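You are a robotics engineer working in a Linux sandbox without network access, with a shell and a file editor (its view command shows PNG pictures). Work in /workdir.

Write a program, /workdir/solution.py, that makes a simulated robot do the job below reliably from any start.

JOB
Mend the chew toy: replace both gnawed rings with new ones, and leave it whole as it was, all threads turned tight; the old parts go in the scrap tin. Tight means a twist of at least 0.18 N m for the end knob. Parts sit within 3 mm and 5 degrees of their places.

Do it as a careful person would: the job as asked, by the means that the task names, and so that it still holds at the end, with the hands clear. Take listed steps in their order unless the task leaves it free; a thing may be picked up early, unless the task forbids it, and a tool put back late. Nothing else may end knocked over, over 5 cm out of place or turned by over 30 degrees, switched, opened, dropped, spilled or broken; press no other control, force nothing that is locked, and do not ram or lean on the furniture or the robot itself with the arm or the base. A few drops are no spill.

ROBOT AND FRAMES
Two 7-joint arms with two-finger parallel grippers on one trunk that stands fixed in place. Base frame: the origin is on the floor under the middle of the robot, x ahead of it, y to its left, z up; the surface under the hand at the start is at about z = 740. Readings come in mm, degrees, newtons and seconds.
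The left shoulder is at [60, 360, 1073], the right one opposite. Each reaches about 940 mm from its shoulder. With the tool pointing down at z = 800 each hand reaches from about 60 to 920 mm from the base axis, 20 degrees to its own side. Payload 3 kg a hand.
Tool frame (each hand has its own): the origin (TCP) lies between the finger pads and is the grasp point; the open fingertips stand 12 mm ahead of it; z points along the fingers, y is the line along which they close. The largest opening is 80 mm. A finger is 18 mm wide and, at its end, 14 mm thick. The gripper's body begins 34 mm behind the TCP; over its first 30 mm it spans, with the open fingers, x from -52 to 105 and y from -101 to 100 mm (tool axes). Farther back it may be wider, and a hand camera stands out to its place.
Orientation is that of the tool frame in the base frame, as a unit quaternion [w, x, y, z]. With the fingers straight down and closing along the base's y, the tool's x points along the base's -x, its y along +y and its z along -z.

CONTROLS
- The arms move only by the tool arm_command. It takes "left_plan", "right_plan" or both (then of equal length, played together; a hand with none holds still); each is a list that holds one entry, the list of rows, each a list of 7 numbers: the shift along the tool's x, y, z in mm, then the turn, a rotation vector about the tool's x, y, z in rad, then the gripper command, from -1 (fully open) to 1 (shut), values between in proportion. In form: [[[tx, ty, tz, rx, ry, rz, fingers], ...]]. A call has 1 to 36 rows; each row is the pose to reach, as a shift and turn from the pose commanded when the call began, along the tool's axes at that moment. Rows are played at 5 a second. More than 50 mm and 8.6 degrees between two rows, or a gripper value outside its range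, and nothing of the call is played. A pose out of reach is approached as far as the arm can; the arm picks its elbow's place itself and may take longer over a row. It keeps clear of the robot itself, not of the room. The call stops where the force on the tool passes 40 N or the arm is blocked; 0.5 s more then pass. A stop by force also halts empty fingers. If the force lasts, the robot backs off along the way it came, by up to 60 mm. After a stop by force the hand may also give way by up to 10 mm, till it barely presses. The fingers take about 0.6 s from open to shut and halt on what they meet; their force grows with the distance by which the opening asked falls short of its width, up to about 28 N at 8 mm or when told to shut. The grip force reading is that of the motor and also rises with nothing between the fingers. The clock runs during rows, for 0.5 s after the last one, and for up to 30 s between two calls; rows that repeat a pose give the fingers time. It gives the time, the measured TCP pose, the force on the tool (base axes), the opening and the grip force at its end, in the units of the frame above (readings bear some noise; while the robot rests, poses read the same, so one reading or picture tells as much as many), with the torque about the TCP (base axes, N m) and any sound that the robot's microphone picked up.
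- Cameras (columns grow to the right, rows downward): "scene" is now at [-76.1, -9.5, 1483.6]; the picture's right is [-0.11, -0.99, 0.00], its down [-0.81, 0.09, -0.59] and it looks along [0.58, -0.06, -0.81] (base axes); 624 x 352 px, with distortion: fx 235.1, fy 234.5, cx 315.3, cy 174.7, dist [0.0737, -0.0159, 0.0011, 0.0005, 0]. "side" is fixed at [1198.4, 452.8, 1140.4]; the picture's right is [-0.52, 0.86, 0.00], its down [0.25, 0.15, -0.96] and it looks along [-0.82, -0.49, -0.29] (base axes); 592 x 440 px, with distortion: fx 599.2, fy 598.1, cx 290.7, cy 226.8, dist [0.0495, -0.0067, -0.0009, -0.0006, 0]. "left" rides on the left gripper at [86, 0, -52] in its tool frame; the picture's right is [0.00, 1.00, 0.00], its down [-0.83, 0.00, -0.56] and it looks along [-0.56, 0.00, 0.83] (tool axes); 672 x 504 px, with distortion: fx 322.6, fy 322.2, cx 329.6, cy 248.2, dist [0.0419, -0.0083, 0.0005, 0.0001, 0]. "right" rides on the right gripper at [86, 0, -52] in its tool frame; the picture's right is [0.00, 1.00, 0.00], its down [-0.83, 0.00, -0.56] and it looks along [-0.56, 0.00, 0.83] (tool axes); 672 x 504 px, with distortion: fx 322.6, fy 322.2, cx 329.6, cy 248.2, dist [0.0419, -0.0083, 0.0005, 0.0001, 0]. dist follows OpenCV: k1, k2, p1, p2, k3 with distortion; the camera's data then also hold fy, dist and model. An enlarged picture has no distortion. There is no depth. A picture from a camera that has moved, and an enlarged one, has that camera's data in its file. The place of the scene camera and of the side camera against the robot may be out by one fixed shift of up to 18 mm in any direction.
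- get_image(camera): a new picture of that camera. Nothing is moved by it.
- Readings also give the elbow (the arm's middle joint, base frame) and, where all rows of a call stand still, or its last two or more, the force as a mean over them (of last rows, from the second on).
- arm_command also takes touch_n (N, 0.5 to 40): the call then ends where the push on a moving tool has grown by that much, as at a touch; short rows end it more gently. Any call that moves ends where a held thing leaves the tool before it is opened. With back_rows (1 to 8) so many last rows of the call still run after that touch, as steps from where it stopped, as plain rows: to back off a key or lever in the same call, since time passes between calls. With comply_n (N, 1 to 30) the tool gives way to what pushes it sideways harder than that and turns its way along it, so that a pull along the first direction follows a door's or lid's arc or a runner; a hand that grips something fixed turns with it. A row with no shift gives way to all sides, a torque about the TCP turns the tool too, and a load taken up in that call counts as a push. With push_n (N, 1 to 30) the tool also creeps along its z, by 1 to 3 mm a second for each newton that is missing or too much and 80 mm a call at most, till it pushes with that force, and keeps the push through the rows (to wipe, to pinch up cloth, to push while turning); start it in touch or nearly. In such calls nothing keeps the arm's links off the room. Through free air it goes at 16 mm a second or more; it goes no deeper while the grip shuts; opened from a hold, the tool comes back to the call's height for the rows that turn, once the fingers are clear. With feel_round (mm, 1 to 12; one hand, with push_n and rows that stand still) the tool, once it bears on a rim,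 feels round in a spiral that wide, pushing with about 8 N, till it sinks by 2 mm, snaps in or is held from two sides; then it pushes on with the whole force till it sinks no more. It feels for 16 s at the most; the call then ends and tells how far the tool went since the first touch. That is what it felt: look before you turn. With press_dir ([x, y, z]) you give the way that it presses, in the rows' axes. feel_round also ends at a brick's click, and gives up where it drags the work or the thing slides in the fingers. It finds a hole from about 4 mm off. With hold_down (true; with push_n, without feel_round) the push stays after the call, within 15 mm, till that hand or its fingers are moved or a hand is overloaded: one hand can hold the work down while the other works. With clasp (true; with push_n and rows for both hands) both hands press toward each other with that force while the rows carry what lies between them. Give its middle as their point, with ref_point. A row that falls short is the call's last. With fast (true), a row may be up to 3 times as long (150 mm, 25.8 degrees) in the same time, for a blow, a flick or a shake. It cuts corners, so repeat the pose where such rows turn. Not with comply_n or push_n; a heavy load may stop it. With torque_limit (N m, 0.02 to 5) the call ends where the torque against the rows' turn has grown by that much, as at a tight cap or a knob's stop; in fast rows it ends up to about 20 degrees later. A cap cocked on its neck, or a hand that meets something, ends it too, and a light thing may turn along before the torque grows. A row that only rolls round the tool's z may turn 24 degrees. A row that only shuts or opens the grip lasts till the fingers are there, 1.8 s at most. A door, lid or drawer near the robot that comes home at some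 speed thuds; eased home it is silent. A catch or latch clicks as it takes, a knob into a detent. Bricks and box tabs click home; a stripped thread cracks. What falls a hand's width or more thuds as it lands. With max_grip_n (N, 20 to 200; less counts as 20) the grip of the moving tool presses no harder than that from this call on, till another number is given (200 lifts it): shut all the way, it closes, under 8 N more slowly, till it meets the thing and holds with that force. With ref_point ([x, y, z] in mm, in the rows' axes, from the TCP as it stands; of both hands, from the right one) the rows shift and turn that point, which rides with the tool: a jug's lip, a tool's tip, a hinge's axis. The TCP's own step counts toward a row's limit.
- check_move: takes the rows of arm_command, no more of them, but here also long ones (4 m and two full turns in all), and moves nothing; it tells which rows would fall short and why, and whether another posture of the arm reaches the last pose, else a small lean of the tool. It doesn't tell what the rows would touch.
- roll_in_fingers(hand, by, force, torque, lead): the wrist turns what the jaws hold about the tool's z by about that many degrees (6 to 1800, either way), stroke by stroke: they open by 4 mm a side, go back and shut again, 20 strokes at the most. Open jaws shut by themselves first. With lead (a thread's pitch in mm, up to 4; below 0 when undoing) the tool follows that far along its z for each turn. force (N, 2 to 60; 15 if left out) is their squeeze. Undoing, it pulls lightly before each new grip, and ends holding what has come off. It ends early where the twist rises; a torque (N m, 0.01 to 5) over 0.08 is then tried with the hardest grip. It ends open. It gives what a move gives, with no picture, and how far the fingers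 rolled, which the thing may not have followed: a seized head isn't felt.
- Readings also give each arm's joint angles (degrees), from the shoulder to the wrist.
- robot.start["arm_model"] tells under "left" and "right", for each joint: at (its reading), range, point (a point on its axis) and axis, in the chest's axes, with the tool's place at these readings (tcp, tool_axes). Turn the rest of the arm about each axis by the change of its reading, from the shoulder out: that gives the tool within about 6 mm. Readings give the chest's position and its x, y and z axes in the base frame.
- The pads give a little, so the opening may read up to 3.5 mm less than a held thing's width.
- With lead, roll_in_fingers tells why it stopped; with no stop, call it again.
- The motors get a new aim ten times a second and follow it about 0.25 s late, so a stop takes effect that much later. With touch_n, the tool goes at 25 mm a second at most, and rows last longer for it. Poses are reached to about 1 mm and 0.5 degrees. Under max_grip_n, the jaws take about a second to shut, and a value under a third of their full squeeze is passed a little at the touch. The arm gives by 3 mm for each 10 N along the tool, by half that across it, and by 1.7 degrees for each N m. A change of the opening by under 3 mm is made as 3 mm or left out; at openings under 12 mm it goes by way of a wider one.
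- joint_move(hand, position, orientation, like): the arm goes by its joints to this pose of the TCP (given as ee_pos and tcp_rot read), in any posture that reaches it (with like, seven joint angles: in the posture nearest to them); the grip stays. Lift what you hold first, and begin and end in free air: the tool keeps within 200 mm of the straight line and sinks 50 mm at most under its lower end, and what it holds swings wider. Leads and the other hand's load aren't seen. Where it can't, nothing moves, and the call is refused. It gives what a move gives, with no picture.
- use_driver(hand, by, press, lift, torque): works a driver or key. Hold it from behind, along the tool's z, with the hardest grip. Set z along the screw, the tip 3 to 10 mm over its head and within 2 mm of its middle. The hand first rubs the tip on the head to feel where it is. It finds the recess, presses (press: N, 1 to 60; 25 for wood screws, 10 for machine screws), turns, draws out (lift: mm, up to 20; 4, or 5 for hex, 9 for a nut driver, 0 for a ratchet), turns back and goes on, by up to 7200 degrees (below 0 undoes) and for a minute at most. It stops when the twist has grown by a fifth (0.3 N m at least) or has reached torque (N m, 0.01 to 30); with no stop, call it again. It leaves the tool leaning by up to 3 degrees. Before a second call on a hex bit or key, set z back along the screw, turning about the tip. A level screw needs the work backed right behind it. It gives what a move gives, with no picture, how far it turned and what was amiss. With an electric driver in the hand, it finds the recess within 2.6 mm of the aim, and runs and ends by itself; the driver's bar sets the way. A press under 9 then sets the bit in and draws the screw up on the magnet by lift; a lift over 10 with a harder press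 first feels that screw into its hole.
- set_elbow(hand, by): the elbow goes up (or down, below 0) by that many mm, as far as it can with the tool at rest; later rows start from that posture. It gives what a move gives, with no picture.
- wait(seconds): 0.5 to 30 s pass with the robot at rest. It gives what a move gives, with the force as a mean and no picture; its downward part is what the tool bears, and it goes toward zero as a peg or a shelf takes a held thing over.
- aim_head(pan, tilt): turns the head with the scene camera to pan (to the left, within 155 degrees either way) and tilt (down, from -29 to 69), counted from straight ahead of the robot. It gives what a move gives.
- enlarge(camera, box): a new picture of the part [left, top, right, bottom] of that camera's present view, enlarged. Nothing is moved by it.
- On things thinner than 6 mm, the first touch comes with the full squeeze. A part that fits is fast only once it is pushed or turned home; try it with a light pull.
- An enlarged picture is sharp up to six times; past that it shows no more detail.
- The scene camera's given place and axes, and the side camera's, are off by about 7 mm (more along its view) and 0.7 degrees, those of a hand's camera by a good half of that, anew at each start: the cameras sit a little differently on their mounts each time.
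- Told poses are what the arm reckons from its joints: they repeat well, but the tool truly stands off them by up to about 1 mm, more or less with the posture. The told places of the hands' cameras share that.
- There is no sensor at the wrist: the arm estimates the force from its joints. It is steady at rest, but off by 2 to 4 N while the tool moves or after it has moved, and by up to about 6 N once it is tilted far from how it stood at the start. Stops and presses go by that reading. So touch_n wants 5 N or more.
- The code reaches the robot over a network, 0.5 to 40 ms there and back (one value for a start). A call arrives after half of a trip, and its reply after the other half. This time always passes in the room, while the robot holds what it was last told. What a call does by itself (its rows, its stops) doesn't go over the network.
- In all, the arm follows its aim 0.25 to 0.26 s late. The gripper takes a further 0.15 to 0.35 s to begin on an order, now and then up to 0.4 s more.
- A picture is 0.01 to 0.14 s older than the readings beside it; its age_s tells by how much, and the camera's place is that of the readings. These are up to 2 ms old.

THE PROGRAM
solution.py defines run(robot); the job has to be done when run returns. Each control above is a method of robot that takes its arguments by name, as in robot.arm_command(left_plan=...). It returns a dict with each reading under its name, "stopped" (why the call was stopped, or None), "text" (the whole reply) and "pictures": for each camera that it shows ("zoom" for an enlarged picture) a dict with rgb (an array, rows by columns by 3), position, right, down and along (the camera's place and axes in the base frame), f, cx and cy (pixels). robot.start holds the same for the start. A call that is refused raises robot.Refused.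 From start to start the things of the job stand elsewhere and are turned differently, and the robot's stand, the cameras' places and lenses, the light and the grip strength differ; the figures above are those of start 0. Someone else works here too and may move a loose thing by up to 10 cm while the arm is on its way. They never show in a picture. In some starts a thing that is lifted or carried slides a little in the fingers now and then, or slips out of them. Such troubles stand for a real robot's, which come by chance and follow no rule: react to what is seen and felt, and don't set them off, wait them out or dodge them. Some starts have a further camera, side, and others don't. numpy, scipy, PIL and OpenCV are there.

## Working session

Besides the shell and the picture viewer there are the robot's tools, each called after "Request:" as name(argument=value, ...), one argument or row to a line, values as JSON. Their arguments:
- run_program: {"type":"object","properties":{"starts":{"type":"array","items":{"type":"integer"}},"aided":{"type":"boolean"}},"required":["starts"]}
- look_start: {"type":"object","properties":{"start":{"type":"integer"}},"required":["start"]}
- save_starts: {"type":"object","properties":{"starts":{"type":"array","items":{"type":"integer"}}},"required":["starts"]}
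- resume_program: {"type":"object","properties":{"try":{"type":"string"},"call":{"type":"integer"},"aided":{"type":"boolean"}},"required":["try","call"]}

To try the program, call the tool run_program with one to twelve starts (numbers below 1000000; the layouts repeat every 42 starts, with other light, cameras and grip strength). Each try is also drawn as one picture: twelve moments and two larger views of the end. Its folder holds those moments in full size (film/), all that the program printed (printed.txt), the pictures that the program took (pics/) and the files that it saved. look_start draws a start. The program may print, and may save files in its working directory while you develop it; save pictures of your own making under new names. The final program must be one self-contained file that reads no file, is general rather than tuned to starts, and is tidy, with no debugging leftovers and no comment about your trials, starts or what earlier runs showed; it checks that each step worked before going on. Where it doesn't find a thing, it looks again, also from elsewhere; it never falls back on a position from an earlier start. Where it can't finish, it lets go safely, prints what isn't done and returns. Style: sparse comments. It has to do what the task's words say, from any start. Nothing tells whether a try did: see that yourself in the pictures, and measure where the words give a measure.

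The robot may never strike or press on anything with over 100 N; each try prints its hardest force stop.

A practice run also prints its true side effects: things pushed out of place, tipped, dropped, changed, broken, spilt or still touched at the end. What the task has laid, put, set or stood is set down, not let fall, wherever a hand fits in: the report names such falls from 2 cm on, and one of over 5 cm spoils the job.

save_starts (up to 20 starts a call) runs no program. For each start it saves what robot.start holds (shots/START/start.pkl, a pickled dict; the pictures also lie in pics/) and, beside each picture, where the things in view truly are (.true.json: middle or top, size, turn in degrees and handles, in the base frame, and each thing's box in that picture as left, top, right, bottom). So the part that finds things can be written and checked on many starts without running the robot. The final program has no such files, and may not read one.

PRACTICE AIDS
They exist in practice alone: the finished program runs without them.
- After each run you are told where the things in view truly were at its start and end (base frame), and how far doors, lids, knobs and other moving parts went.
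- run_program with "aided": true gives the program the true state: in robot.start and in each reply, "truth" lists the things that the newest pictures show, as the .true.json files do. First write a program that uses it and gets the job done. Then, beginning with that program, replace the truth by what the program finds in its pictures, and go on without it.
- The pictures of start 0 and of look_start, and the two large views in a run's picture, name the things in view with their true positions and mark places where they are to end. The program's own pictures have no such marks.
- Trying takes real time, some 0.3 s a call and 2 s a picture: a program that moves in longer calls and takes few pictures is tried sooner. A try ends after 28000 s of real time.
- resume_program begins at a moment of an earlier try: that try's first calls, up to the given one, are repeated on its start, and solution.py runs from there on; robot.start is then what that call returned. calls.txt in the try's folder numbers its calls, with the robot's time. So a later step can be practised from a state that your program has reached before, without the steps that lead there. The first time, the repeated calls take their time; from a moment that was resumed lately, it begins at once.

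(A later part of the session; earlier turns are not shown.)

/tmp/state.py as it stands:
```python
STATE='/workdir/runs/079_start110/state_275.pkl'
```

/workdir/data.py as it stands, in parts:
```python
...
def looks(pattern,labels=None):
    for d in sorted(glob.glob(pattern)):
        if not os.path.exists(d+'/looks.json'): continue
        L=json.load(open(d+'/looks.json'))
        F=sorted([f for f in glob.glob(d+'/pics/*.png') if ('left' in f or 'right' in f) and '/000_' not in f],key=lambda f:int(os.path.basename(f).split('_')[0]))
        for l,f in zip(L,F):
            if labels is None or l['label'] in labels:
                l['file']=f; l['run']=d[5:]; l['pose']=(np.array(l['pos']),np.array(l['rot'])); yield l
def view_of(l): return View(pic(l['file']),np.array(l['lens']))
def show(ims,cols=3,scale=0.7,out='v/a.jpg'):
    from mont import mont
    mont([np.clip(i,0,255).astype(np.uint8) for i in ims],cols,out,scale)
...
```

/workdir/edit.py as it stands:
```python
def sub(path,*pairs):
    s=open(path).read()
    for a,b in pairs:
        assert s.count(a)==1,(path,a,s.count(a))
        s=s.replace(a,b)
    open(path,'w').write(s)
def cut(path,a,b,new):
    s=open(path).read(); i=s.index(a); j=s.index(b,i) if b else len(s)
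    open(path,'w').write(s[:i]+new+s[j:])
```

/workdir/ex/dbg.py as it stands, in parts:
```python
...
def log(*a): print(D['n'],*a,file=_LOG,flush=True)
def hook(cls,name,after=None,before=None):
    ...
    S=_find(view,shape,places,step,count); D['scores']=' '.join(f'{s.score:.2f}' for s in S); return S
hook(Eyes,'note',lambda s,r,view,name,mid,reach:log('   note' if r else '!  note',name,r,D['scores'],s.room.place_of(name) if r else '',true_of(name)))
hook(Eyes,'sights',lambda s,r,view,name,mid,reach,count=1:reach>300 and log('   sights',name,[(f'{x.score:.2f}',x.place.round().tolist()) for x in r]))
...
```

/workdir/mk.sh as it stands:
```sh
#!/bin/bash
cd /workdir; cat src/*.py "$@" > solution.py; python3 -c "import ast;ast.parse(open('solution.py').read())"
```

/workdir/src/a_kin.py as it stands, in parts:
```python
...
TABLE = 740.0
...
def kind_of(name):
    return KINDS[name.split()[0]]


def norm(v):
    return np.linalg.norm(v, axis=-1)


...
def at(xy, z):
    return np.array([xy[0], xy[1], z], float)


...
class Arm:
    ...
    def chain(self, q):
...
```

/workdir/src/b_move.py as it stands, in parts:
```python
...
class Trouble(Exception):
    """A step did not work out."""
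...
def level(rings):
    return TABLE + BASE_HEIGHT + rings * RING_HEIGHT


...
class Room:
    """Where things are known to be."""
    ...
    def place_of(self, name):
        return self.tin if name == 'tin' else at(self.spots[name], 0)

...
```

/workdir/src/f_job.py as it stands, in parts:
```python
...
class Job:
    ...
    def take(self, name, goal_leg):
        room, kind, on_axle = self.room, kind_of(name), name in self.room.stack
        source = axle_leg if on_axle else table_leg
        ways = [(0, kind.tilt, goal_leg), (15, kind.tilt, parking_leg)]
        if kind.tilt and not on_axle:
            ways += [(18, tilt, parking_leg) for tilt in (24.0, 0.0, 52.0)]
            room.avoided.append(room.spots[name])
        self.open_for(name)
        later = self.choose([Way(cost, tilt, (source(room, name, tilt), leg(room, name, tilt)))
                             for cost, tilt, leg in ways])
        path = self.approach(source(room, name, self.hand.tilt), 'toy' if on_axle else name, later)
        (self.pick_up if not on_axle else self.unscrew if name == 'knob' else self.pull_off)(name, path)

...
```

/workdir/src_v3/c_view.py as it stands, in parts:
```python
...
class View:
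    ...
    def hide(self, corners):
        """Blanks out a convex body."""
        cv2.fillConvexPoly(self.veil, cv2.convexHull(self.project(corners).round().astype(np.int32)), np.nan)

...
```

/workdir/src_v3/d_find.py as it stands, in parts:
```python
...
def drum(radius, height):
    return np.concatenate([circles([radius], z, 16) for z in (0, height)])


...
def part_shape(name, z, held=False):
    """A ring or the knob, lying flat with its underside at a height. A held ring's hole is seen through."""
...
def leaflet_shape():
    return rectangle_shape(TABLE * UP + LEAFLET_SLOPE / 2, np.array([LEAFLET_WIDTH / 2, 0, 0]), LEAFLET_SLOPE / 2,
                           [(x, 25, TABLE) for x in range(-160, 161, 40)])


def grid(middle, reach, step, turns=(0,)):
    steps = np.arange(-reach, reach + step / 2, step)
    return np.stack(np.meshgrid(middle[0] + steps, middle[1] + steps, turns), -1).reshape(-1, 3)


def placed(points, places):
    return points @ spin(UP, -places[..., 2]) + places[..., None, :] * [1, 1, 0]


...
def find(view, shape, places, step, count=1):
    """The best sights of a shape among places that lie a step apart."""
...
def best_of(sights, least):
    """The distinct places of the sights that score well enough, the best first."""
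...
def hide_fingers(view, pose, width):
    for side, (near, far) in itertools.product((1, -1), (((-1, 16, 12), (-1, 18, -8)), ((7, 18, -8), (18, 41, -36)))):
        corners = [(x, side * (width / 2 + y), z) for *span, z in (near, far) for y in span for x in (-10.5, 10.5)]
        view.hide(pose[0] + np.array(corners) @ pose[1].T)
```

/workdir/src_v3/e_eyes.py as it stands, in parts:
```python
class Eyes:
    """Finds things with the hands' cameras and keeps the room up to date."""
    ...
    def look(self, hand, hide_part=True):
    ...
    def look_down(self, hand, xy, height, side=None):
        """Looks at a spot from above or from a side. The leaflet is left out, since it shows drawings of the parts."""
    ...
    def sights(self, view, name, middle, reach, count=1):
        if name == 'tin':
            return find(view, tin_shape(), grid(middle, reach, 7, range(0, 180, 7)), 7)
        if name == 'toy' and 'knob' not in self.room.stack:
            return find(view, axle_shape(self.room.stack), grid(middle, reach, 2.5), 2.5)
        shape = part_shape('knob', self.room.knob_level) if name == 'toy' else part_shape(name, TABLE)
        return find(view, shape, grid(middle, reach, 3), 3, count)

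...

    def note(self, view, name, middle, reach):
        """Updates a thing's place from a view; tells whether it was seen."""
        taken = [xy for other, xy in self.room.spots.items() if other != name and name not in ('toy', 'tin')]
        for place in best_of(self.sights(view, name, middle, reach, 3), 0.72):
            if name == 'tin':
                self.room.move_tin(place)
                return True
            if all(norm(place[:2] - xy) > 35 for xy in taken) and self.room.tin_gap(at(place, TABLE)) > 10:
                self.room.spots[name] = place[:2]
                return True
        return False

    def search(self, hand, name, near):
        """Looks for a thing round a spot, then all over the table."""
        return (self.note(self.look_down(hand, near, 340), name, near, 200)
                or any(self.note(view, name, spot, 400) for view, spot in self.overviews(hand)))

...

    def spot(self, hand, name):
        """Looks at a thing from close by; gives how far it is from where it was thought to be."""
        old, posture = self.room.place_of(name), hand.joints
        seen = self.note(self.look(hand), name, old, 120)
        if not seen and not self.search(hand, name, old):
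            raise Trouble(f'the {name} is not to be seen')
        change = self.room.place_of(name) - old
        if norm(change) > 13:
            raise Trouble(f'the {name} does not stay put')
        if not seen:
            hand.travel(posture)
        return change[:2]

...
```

```bash
cd /workdir && cat > /tmp/e.py <<'E'
from edit import *
sub('src/e_eyes.py',
("""    def spot(self, hand, name):
        \"\"\"Looks at a thing from close by; gives how far it is from where it was thought to be.\"\"\"
        old, posture = self.room.place_of(name), hand.joints
        seen = self.note(self.look(hand), name, old, 120)
        if not seen and not self.search(hand, name, old):
            raise Trouble(f'the {name} is not to be seen')
        change = self.room.place_of(name) - old
        if norm(change) > 13:
            raise Trouble(f'the {name} does not stay put')
""","""    def review(self, view, but=None):
        \"\"\"Notes the loose parts that show in a view; tells whether one has been moved.\"\"\"
        room = self.room
        view.hide(at(room.spots['toy'], TABLE) + drum(kind_of('knob').radius, level(len(room.stack)) - TABLE))
        old = {name: xy for name, xy in room.spots.items() if name not in ('toy', but)}
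        for name, xy in old.items():
            if not self.note(view, name, xy, 9):
                self.note(view, name, xy, 120, least=0.85)
        return any(norm(room.spots[name] - xy) > 13 for name, xy in old.items())

    def spot(self, hand, name):
        \"\"\"Looks at a thing from close by; gives how far it is from where it was thought to be.\"\"\"
        old, posture, view = self.room.place_of(name), hand.joints, self.look(hand)
        seen = self.note(view, name, old, 120)
        if not seen and not self.search(hand, name, old):
            raise Trouble(f'the {name} is not to be seen')
        change = self.room.place_of(name) - old
        if norm(change) > 13 or (name not in ('toy', 'tin') and self.review(view, name)):
            raise Trouble('things do not stay put')
"""),
("def note(self, view, name, middle, reach):","def note(self, view, name, middle, reach, least=0.72):"),
("best_of(self.sights(view, name, middle, reach, 3), 0.72)","best_of(self.sights(view, name, middle, reach, 3), least)"))
E
PYTHONPATH=. python3 /tmp/e.py && cat > t_rev.py <<'E'
exec(open('data.py').read())
n=0; errs=[]; T=0
for l in itertools.chain(looks('runs/07[89]_*'),looks('runs/087_*')):
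    if l['label'] not in('spot','look_down') or l['part'] or not l['spots']: continue
    if hash_:=int(l['run'].split('start')[1])%2!=int(sys.argv[1]): continue
    room=Room(); room.spots={k:np.array(v) for k,v in l['spots'].items()}; room.stack=l['stack']; room.leaflet=np.array(l['leaflet'])
    tin=[t for t in l['truth'] if 'tin' in t['name']]
    room.tin=at(tin[0]['centre'],tin[0]['yaw']) if tin else np.zeros(3)
    name=min(room.spots,key=lambda k:norm(room.spots[k]-l['pos'][:2])) if l['label']=='spot' else None
    if l['label']=='spot' and (name=='toy' or l['pos'][2]>815): continue
    v=view_of(l); hide_fingers(v,l['pose'],l['width']); e=Eyes(None,room); old=dict(room.spots)
    if name: e.note(v,name,room.spots[name],120)
    else: v.hide(placed(leaflet_shape().border, room.leaflet))
    t=time.process_time(); r=e.review(v,name); T+=time.process_time()-t; n+=1
    for k in old:
        if k not in('toy',name) and norm(old[k]-room.spots[k])>0:
            tr=[np.array(t['centre'][:2]) for t in l['truth'] if k.split()[0] in t['name'] and t['centre'][2]<760]
            err=min([norm(c-room.spots[k]) for c in tr],default=99); e0=min([norm(c-old[k]) for c in tr],default=99); errs.append((err,e0))
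            if err>7 or r: print(l['run'],l['n'],l['label'],name,k,old[k],room.spots[k],round(err,1))
print(n,T/n,len(errs),np.percentile(errs,[50,90,100],axis=0))
E
export OMP_NUM_THREADS=1 OPENBLAS_NUM_THREADS=1; (timeout 560 python3 t_rev.py 0 > /tmp/mc0 2>&1 & timeout 560 python3 t_rev.py 1 > /tmp/mc1 2>&1; wait); cat /tmp/mc0 /tmp/mc1
```

```text
98 0.032051503673469414 55 [[0.8  0.6 ]
 [2.03 1.83]
 [3.08 2.8 ]]
92 0.027696751641304262 54 [[1.12 0.94]
 [2.62 2.43]
 [4.46 5.42]]
```

```bash
cd /workdir && cat > /tmp/t.py <<'E'
exec(open('data.py').read())
ims=[]
for l in looks('runs/087_start132'):
    if l['n']<200: continue
    v=view_of(l); hide_fingers(v,l['pose'],l['width'])
    print(l['n'],[(round(s.score,2),s.place) for s in find(v,part_shape('spacer',TABLE),grid(l['spots']['spacer'],120,3),3,3)])
    im=v.rgb.copy(); im[np.isnan(v.veil)]*=0.5; ims.append(im)
show(ims[:2],2,0.7)
E
python3 /tmp/t.py
```

```text
203 []
208 [(np.float64(0.65), array([740.17, 191.44,  -0.01]))]
214 [(np.float64(0.59), array([739.84, 191.24,   0.07])), (np.float64(0.26), array([709.41, 204.46,  -0.02]))]
220 [(np.float64(0.56), array([739.66, 191.35,  -0.01]))]
226 [(np.float64(0.61), array([739.09, 191.35,   0.06])), (np.float64(0.27), array([717.81, 211.19,   0.  ]))]
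232 [(np.float64(0.54), array([738.92, 192.32,   0.03])), (np.float64(0.0), array([758.08, 164.97,  -0.02]))]
```

View /workdir/v/a.jpg

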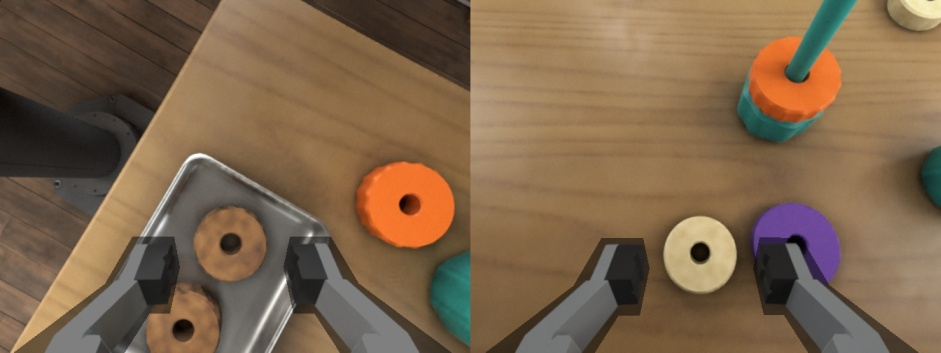

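```bash
cd /workdir && sed -i 's/least=0.85/least=0.5/' src/e_eyes.py && export OMP_NUM_THREADS=1 OPENBLAS_NUM_THREADS=1; (timeout 560 python3 t_rev.py 0 > /tmp/mc0 2>&1 & timeout 560 python3 t_rev.py 1 > /tmp/mc1 2>&1; wait); cat /tmp/mc0 /tmp/mc1
```

```text
079_start122 219 spot treat 1 knob [570.08  73.02] [575.84  68.  ] 7.7
087_start132 208 spot treat 1 spacer [693.81 148.19] [740.17 191.44] 0.6
087_start132 214 spot treat 1 spacer [693.81 148.19] [739.84 191.24] 1.8
087_start132 220 spot treat 1 spacer [693.81 148.19] [739.66 191.35] 1.7
087_start132 226 spot treat 1 spacer [693.81 148.19] [739.09 191.35] 1.9
087_start132 232 spot treat 1 spacer [693.81 148.19] [738.92 192.32] 0.7
98 0.028553608061224506 67 [[ 0.89  0.66]
 [ 2.29  2.68]
 [ 7.69 64.36]]
079_start113 241 spot treat 2 knob [608.76 286.07] [607.97 289.62] 1.9
079_start113 241 spot treat 2 nub 2 [529.72 287.67] [544.28 277.45] 19.8
92 0.025361154858695632 62 [[ 1.09  0.91]
 [ 2.8   2.43]
 [19.77  5.42]]
```

```bash
cd /workdir && cat > /tmp/e.py <<'E'
from edit import *
cut('src/e_eyes.py',"    def review(","    def spot(",'''    def review(self, view, name, reach):
        """Notes the loose parts beside one, even half hidden ones; tells whether any has been moved."""
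        room, middle = self.room, self.room.spots[name]
        view.hide(at(room.spots['toy'], TABLE) + drum(kind_of('knob').radius, level(len(room.stack)) - TABLE))
        old = {other: xy for other, xy in room.spots.items()
               if other not in ('toy', name) and norm(xy - middle) < reach + 110}
        for other in old:
            self.note(view, other, middle, reach, least=0.5)
        return any(norm(room.spots[other] - xy) > 13 for other, xy in old.items())

''')
sub('src/e_eyes.py',("self.review(view, name))","self.review(view, name, 69))"))
sub('src/f_job.py',
("""        if kind.tilt and not on_axle:
            ways += [(18, tilt, parking_leg) for tilt in (24.0, 0.0, 52.0)]
""","""        if self.hand.jolted and not on_axle:
            self.eyes.review(self.eyes.look_down(self.hand, room.spots[name], 300), name, 120)
        if kind.tilt and not on_axle:
            ways += [(18, tilt, parking_leg) for tilt in (24.0, 12.0, 0.0, 52.0)]
"""))
sub('t_rev.py',("""if l['label']=='spot' else None""","""if l['label']=='spot' else min([k for k in room.spots if k!='toy']+['toy'],key=lambda k:norm(room.spots[k]-l['pos'][:2])+999*(k=='toy'))"""),
("if name: e.note","if l['label']=='spot': e.note"),("e.review(v,name)","e.review(v,name,69 if l['label']=='spot' else 120)"))
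E
cat edit.py; PYTHONPATH=. python3 /tmp/e.py && sed -n '/def review/,/def vacant/p' src/e_eyes.py && export OMP_NUM_THREADS=1 OPENBLAS_NUM_THREADS=1; (timeout 560 python3 t_rev.py 0 > /tmp/mc0 2>&1 & timeout 560 python3 t_rev.py 1 > /tmp/mc1 2>&1; wait); cat /tmp/mc0 /tmp/mc1; cat res.sh; cat ex/res*.py | head -40
```

```text
def sub(path,*pairs):
    s=open(path).read()
    for a,b in pairs:
        assert s.count(a)==1,(path,a,s.count(a))
        s=s.replace(a,b)
    open(path,'w').write(s)
def cut(path,a,b,new):
    s=open(path).read(); i=s.index(a); j=s.index(b,i) if b else len(s)
    open(path,'w').write(s[:i]+new+s[j:])
    def review(self, view, name, reach):
        """Notes the loose parts beside one, even half hidden ones; tells whether any has been moved."""
        room, middle = self.room, self.room.spots[name]
        view.hide(at(room.spots['toy'], TABLE) + drum(kind_of('knob').radius, level(len(room.stack)) - TABLE))
        old = {other: xy for other, xy in room.spots.items()
               if other not in ('toy', name) and norm(xy - middle) < reach + 110}
        for other in old:
            self.note(view, other, middle, reach, least=0.5)
        return any(norm(room.spots[other] - xy) > 13 for other, xy in old.items())

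    def spot(self, hand, name):
        """Looks at a thing from close by; gives how far it is from where it was thought to be."""
        old, posture, view = self.room.place_of(name), hand.joints, self.look(hand)
        seen = self.note(view, name, old, 120)
        if not seen and not self.search(hand, name, old):
            raise Trouble(f'the {name} is not to be seen')
        change = self.room.place_of(name) - old
        if norm(change) > 13 or (name not in ('toy', 'tin') and self.review(view, name, 69)):
            raise Trouble('things do not stay put')
        if not seen:
            hand.travel(posture)
        return change[:2]

    def vacant(self, hand, xy):
087_start132 208 spot treat 1 spacer [693.81 148.19] [740.21 191.39] 0.6
087_start132 214 spot treat 1 spacer [693.81 148.19] [739.28 191.27] 1.9
087_start132 220 spot treat 1 spacer [693.81 148.19] [739.78 191.25] 1.8
087_start132 226 spot treat 1 spacer [693.81 148.19] [738.98 191.35] 1.9
087_start132 232 spot treat 1 spacer [693.81 148.19] [739.15 192.21] 0.8
98 0.006727324142857176 9 [[ 0.89 63.64]
 [ 1.89 64.36]
 [ 1.94 64.36]]
92 0.005942049239130459 3 [[0.59 0.63]
 [0.9  4.46]
 [0.98 5.42]]
#!/bin/bash
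# res.sh runs/NNN/state_K.pkl [extras]
cd /workdir; echo "STATE='/workdir/$1'" > /tmp/state.py; shift; ./mk.sh ex/dbg.py /tmp/state.py ex/res.py "$@"

def TWEAK(s): pass
def _resumed(s,robot):
    import pickle
    step,room,lenses,name,hands=pickle.load(open(STATE,'rb'))
    s.link,s.room=Link(robot),Room(); vars(s.room).update(room); s.hands=[]
    for h,a in hands:
        H=Hand.__new__(Hand); H.arm=Arm.__new__(Arm); vars(H).update(h,link=s.link,room=s.room); vars(H.arm).update(a); s.hands.append(H)
    s.hands[0].other,s.hands[1].other=s.hands[::-1]; s.hand=s.hands[HANDS.index(name)]
    s.eyes=Eyes(s.link,s.room); s.eyes.lenses=lenses
    D.update(job=s,hands=s.hands,step=step,n=int(STATE.split('_')[-1][:-4]))
    for H in s.hands: H.aim=H.pose; H.opening=H.opening if H.part else H.width
    TWEAK(s)
    all_steps=list(Job.steps(s)); s.steps=lambda:all_steps[step:]
Job.__init__=_resumed
```

```bash
cd /workdir && ./res.sh runs/087_start132/state_203.pkl && echo ok
```

```text
ok
```

Request:
resume_program(
  try="087_start132",
  call=208,
  aided=true,
)

```text
start 132: the program crashed; ended at 295 s after 2 calls; force stops 0; side effects: none; picture: runs/088_start132/film.png
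truly, at the start (base frame, mm): chew toy axle middle [743.0, 90.0, 797.0], turned -109.0 degrees; nub ring middle [743.0, 90.0, 777.0], turned -109.0 degrees; new treat ring middle [615.0, -5.0, 747.0], turned 54.0 degrees; spacer ring middle [743.0, 90.0, 805.0], turned -109.0 degrees; new treat ring middle [801.0, 197.0, 747.0], turned -25.0 degrees; nub ring middle [743.0, 90.0, 833.0], turned -109.0 degrees; end knob middle [743.0, 90.0, 855.0], turned -109.0 degrees; gnawed ring middle [743.0, 90.0, 791.0], turned -109.0 degrees; gnawed ring middle [743.0, 90.0, 819.0], turned -109.0 degrees; scrap top [457.0, 73.0, 744.0], turned 179.0 degrees; leaflet middle [620.0, -239.0, 873.0], turned -178.0 degrees; scrap tin middle [457.0, 73.0, 751.0], turned 179.0 degrees
truly, at the end (base frame, mm): chew toy axle middle [743.0, 89.0, 797.0], turned -86.0 degrees; nub ring middle [742.0, 90.0, 777.0], turned -85.0 degrees; new treat ring middle [615.0, -5.0, 747.0], turned 54.0 degrees; spacer ring middle [740.0, 192.0, 747.0], turned -139.0 degrees; new treat ring middle [801.0, 197.0, 747.0], turned -25.0 degrees; nub ring middle [544.0, 178.0, 747.0], turned -78.0 degrees; end knob middle [615.0, 148.0, 755.0], turned 169.0 degrees; gnawed ring middle [458.0, 102.0, 751.0], turned -26.0 degrees; gnawed ring middle [458.0, 44.0, 751.0], turned -137.0 degrees; scrap top [457.0, 73.0, 744.0], turned 179.0 degrees; scrap tin middle [457.0, 73.0, 751.0], turned 179.0 degrees
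Traceback (most recent call last):
  File "solution.py", line 1725, in run
    job.persist(steps[0][1])
    ~~~~~~~~~~~^^^^^^^^^^^^^
  File "solution.py", line 1743, in g
    try: r=f(self,*a,**k)
           ~^^^^^^^^^^^^^
  File "solution.py", line 1328, in persist
    if step():
       ~~~~^^
  File "solution.py", line 1743, in g
    try: r=f(self,*a,**k)
           ~^^^^^^^^^^^^^
  File "solution.py", line 1419, in bring
    self.take(name, leg)
    ~~~~~~~~~^^^^^^^^^^^
  File "solution.py", line 1479, in take
    path = self.approach(source(room, name, self.hand.tilt), 'toy' if on_axle else name, later)
  File "solution.py", line 1743, in g
    try: r=f(self,*a,**k)
           ~^^^^^^^^^^^^^
  File "solution.py", line 1402, in approach
    shift = at(self.eyes.spot(self.hand, thing), 0) if thing else 0
               ~~~~~~~~~~~~~~^^^^^^^^^^^^^^^^^^
  File "solution.py", line 1144, in spot
    if norm(change) > 13 or (name not in ('toy', 'tin') and self.review(view, name, 69)):
                                                            ~~~~~~~~~~~^^^^^^^^^^^^^^^^
  File "solution.py", line 1134, in review
    self.note(view, other, middle, reach, least=0.5)
    ~~~~~~~~~^^^^^^^^^^^^^^^^^^^^^^^^^^^^^^^^^^^^^^^
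  File "solution.py", line 1747, in g
    if after: after(self,r,*a,**k)
              ~~~~~^^^^^^^^^^^^^^^
TypeError: <lambda>() got an unexpected keyword argument 'least'
```

```bash
cd /workdir && cat > /tmp/e.py <<'E'
from edit import *
sub('ex/dbg.py',("hook(Eyes,'note',lambda s,r,view,name,mid,reach:log(","hook(Eyes,'note',lambda s,r,view,name,mid,reach,least=0:(r or not least) and log("))
E
PYTHONPATH=. python3 /tmp/e.py && ./res.sh runs/087_start132/state_203.pkl && echo ok
```

```text
ok
```

Request:
resume_program(
  try="087_start132",
  call=208,
  aided=true,
)

```text
start 132: the program ran to its end; ended at 676 s after 270 calls; force stops 0; side effects: none; picture: runs/089_start132/film.png
truly, at the start (base frame, mm): chew toy axle middle [743.0, 90.0, 797.0], turned -109.0 degrees; nub ring middle [743.0, 90.0, 777.0], turned -109.0 degrees; new treat ring middle [615.0, -5.0, 747.0], turned 54.0 degrees; spacer ring middle [743.0, 90.0, 805.0], turned -109.0 degrees; new treat ring middle [801.0, 197.0, 747.0], turned -25.0 degrees; nub ring middle [743.0, 90.0, 833.0], turned -109.0 degrees; end knob middle [743.0, 90.0, 855.0], turned -109.0 degrees; gnawed ring middle [743.0, 90.0, 791.0], turned -109.0 degrees; gnawed ring middle [743.0, 90.0, 819.0], turned -109.0 degrees; scrap top [457.0, 73.0, 744.0], turned 179.0 degrees; leaflet middle [620.0, -239.0, 873.0], turned -178.0 degrees; scrap tin middle [457.0, 73.0, 751.0], turned 179.0 degrees
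truly, at the end (base frame, mm): chew toy axle middle [744.0, 90.0, 797.0], turned -99.0 degrees; nub ring middle [743.0, 90.0, 777.0], turned -99.0 degrees; new treat ring middle [744.0, 90.0, 819.0], turned 60.0 degrees; spacer ring middle [744.0, 89.0, 805.0], turned -133.0 degrees; new treat ring middle [743.0, 89.0, 791.0], turned -19.0 degrees; nub ring middle [743.0, 90.0, 833.0], turned -114.0 degrees; end knob middle [744.0, 90.0, 855.0], turned 114.0 degrees; gnawed ring middle [458.0, 102.0, 751.0], turned -26.0 degrees; gnawed ring middle [458.0, 44.0, 751.0], turned -137.0 degrees; scrap top [457.0, 73.0, 744.0], turned 179.0 degrees
The chew toy is mended.
```

```bash
cd /workdir && head -24 runs/089_start132/log.txt | cut -c1-200; cat > /tmp/tw.py <<'E'

def TWEAK(s): s.room.spots['treat 2']=np.array([831.9,-57.6])
E
./res.sh runs/087_start123/state_234.pkl /tmp/tw.py && echo ok
```

```text
203 == bring treat 1 axle t 0
205    note treat 1 True 1.00 [801.5 196.4   0. ] new tr [615, -5, 747] y54 t0 | new tr [801, 197, 747] y-25 t0
205    note spacer True 0.58 [740.3 191.7   0. ] spacer [740, 192, 747] y-139 t0
205 !! TROUBLE in approach : things do not stay put < approach spot
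205 == back_off t 295.1 [800.6 201.  806. ] 50.9
207 == bring treat 1 axle t 297.9
215    note treat 1 True 0.99 [801.6 196.8   0. ] new tr [615, -5, 747] y54 t0 | new tr [801, 197, 747] y-25 t0
215    note spacer True 1.00 0.37 [740.7 192.5   0. ] spacer [740, 192, 747] y-139 t0
215       at left [798.2 194.7 805.9] heading 20 clear [52.9]
219       grip left treat 1 42.2 7.3
221       carried [  9.9  50.  900.   24. ] hazard 33.4 strain [3.] off 0 [  17.    53.3   21.6   80.8  -22.5   50.1 -105.4]
221       at left [664.1 -40.8 806.1] heading 30 clear [54.5]
222    vacant True [714.  -12.3]
224       lowered True [ -0.3  -0.5 -49.5] [-0.7 -0.6 -0.1]
227    note treat 1 True 0.99 [713.7 -13.1   0. ] new tr [615, -5, 747] y54 t0 | new tr [714, -13, 747] y-15 t0
227 == bring treat 1 axle t 342.8
231    note treat 1 True 1.00 [713.5 -13.1   0. ] new tr [615, -5, 747] y54 t0 | new tr [714, -13, 747] y-15 t0
231       at left [711.5 -15.  806.3] heading 40 clear [53.6]
234       grip left treat 1 43.0 10.1
236       carried [ 10.2   0.  835.    8. ] hazard 4.3 strain [0.8] off 0 [ 34.2  43.8   2.6  86.8 -58.9  62.6 -58.5]
237    note toy True 1.00 [742.4  89.7   0. ] chew t [743, 89, 797] y-86 t0
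237       at left [700.2  38.1 883.9] heading 50 clear [122.1]
238    held [-0.2  0.3  0. ] 0.81 [702.1  40.4 867.7] new tr [615, -5, 747] y54 t0 | new tr [702, 41, 875] y-5 t0
243       lowered True [  0.3  -0.7 -74. ] [-0.2 -0.2  0.2]
ok
```

Request:
resume_program(
  try="087_start123",
  call=244,
  aided=true,
)

```text
start 123: the program ran to its end; ended at 700 s after 221 calls; force stops 0; side effects: none; picture: runs/090_start123/film.png
truly, at the start (base frame, mm): chew toy axle middle [574.0, 150.0, 797.0], turned -154.0 degrees; nub ring middle [574.0, 150.0, 777.0], turned -154.0 degrees; new treat ring middle [801.0, 9.0, 747.0], turned -42.0 degrees; spacer ring middle [574.0, 150.0, 805.0], turned -154.0 degrees; new treat ring middle [703.0, 63.0, 747.0], turned 147.0 degrees; nub ring middle [574.0, 150.0, 833.0], turned -154.0 degrees; end knob middle [574.0, 150.0, 855.0], turned -154.0 degrees; gnawed ring middle [574.0, 150.0, 791.0], turned -154.0 degrees; gnawed ring middle [574.0, 150.0, 819.0], turned -154.0 degrees; scrap top [378.0, 121.0, 744.0], turned -174.0 degrees; leaflet middle [587.0, -173.0, 873.0], turned -173.0 degrees; scrap tin middle [378.0, 121.0, 751.0], turned -174.0 degrees
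truly, at the end (base frame, mm): chew toy axle middle [576.0, 152.0, 797.0], turned -163.0 degrees; nub ring middle [576.0, 152.0, 777.0], turned -163.0 degrees; new treat ring middle [575.0, 153.0, 819.0], turned -169.0 degrees; spacer ring middle [576.0, 153.0, 805.0], turned 179.0 degrees; new treat ring middle [576.0, 153.0, 791.0], turned 61.0 degrees; nub ring middle [576.0, 153.0, 833.0], turned -133.0 degrees; end knob middle [576.0, 152.0, 855.0], turned -60.0 degrees; gnawed ring middle [381.0, 92.0, 751.0], turned -163.0 degrees; gnawed ring middle [375.0, 151.0, 751.0], turned -159.0 degrees; scrap top [378.0, 120.0, 744.0], turned -174.0 degrees
The chew toy is mended.
```

```bash
cd /workdir && head -24 runs/090_start123/log.txt | cut -c1-200; ./mk.sh ex/dbg.py && echo ok
```

```text
234 == bring treat 2 axle t 0
234 !! TROUBLE in bring : neither hand gets there < bring take choose
234 == back_off t 0 [824.5 -37.  806.1] 75.8
235 == bring treat 2 axle t 383.1
238    note treat 2 True 1.00 [832.1 -58.    0. ] new tr [831, -57, 747] y-43 t0 | new tr [576, 151, 791] y87 t0
238       at left [829.6 -50.2 806.5] heading -70 clear [21.7]
243       grip left treat 2 42.5 15.3
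245       carried [-100.3    0.   835.    17. ] hazard 9.6 strain [1.5] off 2 [ -8.4  63.1  37.8  59.3  -8.7 108.   35.2]
246    note toy True 1.00 [575.3 151.1   0. ] chew t [576, 151, 797] y-137 t0
246       at left [642.5 162.3 884.1] heading -170 clear [111.7]
247    held [-4.  -1.2  0. ] 0.89 [639.5 161.8 867.9] new tr [635, 161, 876] y-143 t0 | new tr [576, 151, 791] y87 t0
252       lowered True [  0.3  -0.5 -46.1] [-0.  -0.3 -0.1]
256    tops treat 2 True 1.00 chew t [575, 151, 797] y-137 t0 new tr [575, 151, 819] y-143 t0 | new tr [575, 152, 791] y87 t0
256 == bring nub 2 axle t 424.3
261    note nub 2 True 1.00 0.50 [492.4 218.1   0. ] nub ri [576, 151, 777] y-137 t0 | nub ri [492, 219, 747] y-136 t0
261       at left [492.1 221.4 806.6] heading -90 clear [59.7]
265       grip left nub 2 50.0 10.8
267       carried [ 30.   0. 835.   7.] hazard 3.7 strain [0.8] off 1 [-14.8  10.6  27.8 141.8 101.   29.9  37.6]
268    note toy True 1.00 [576.5 150.6   0. ] chew t [575, 151, 797] y-137 t0
268       at left [541.3 209.2 884.2] heading -60 clear [125.4]
269    held [-0.8  0.9  0. ] 0.89 [542.8 206.6 868. ] nub ri [576, 151, 777] y-137 t0 | nub ri [541, 208, 875] y-107 t0
272       lowered True [ -0.4  -0.6 -31.8] [-0.2 -0.3  0.2]
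276    tops nub 2 True 1.00 chew t [575, 151, 797] y-137 t0 nub ri [576, 151, 777] y-137 t0 | nub ri [576, 151, 833] y-106 t0
276 == bring knob axle t 452.5
ok
```

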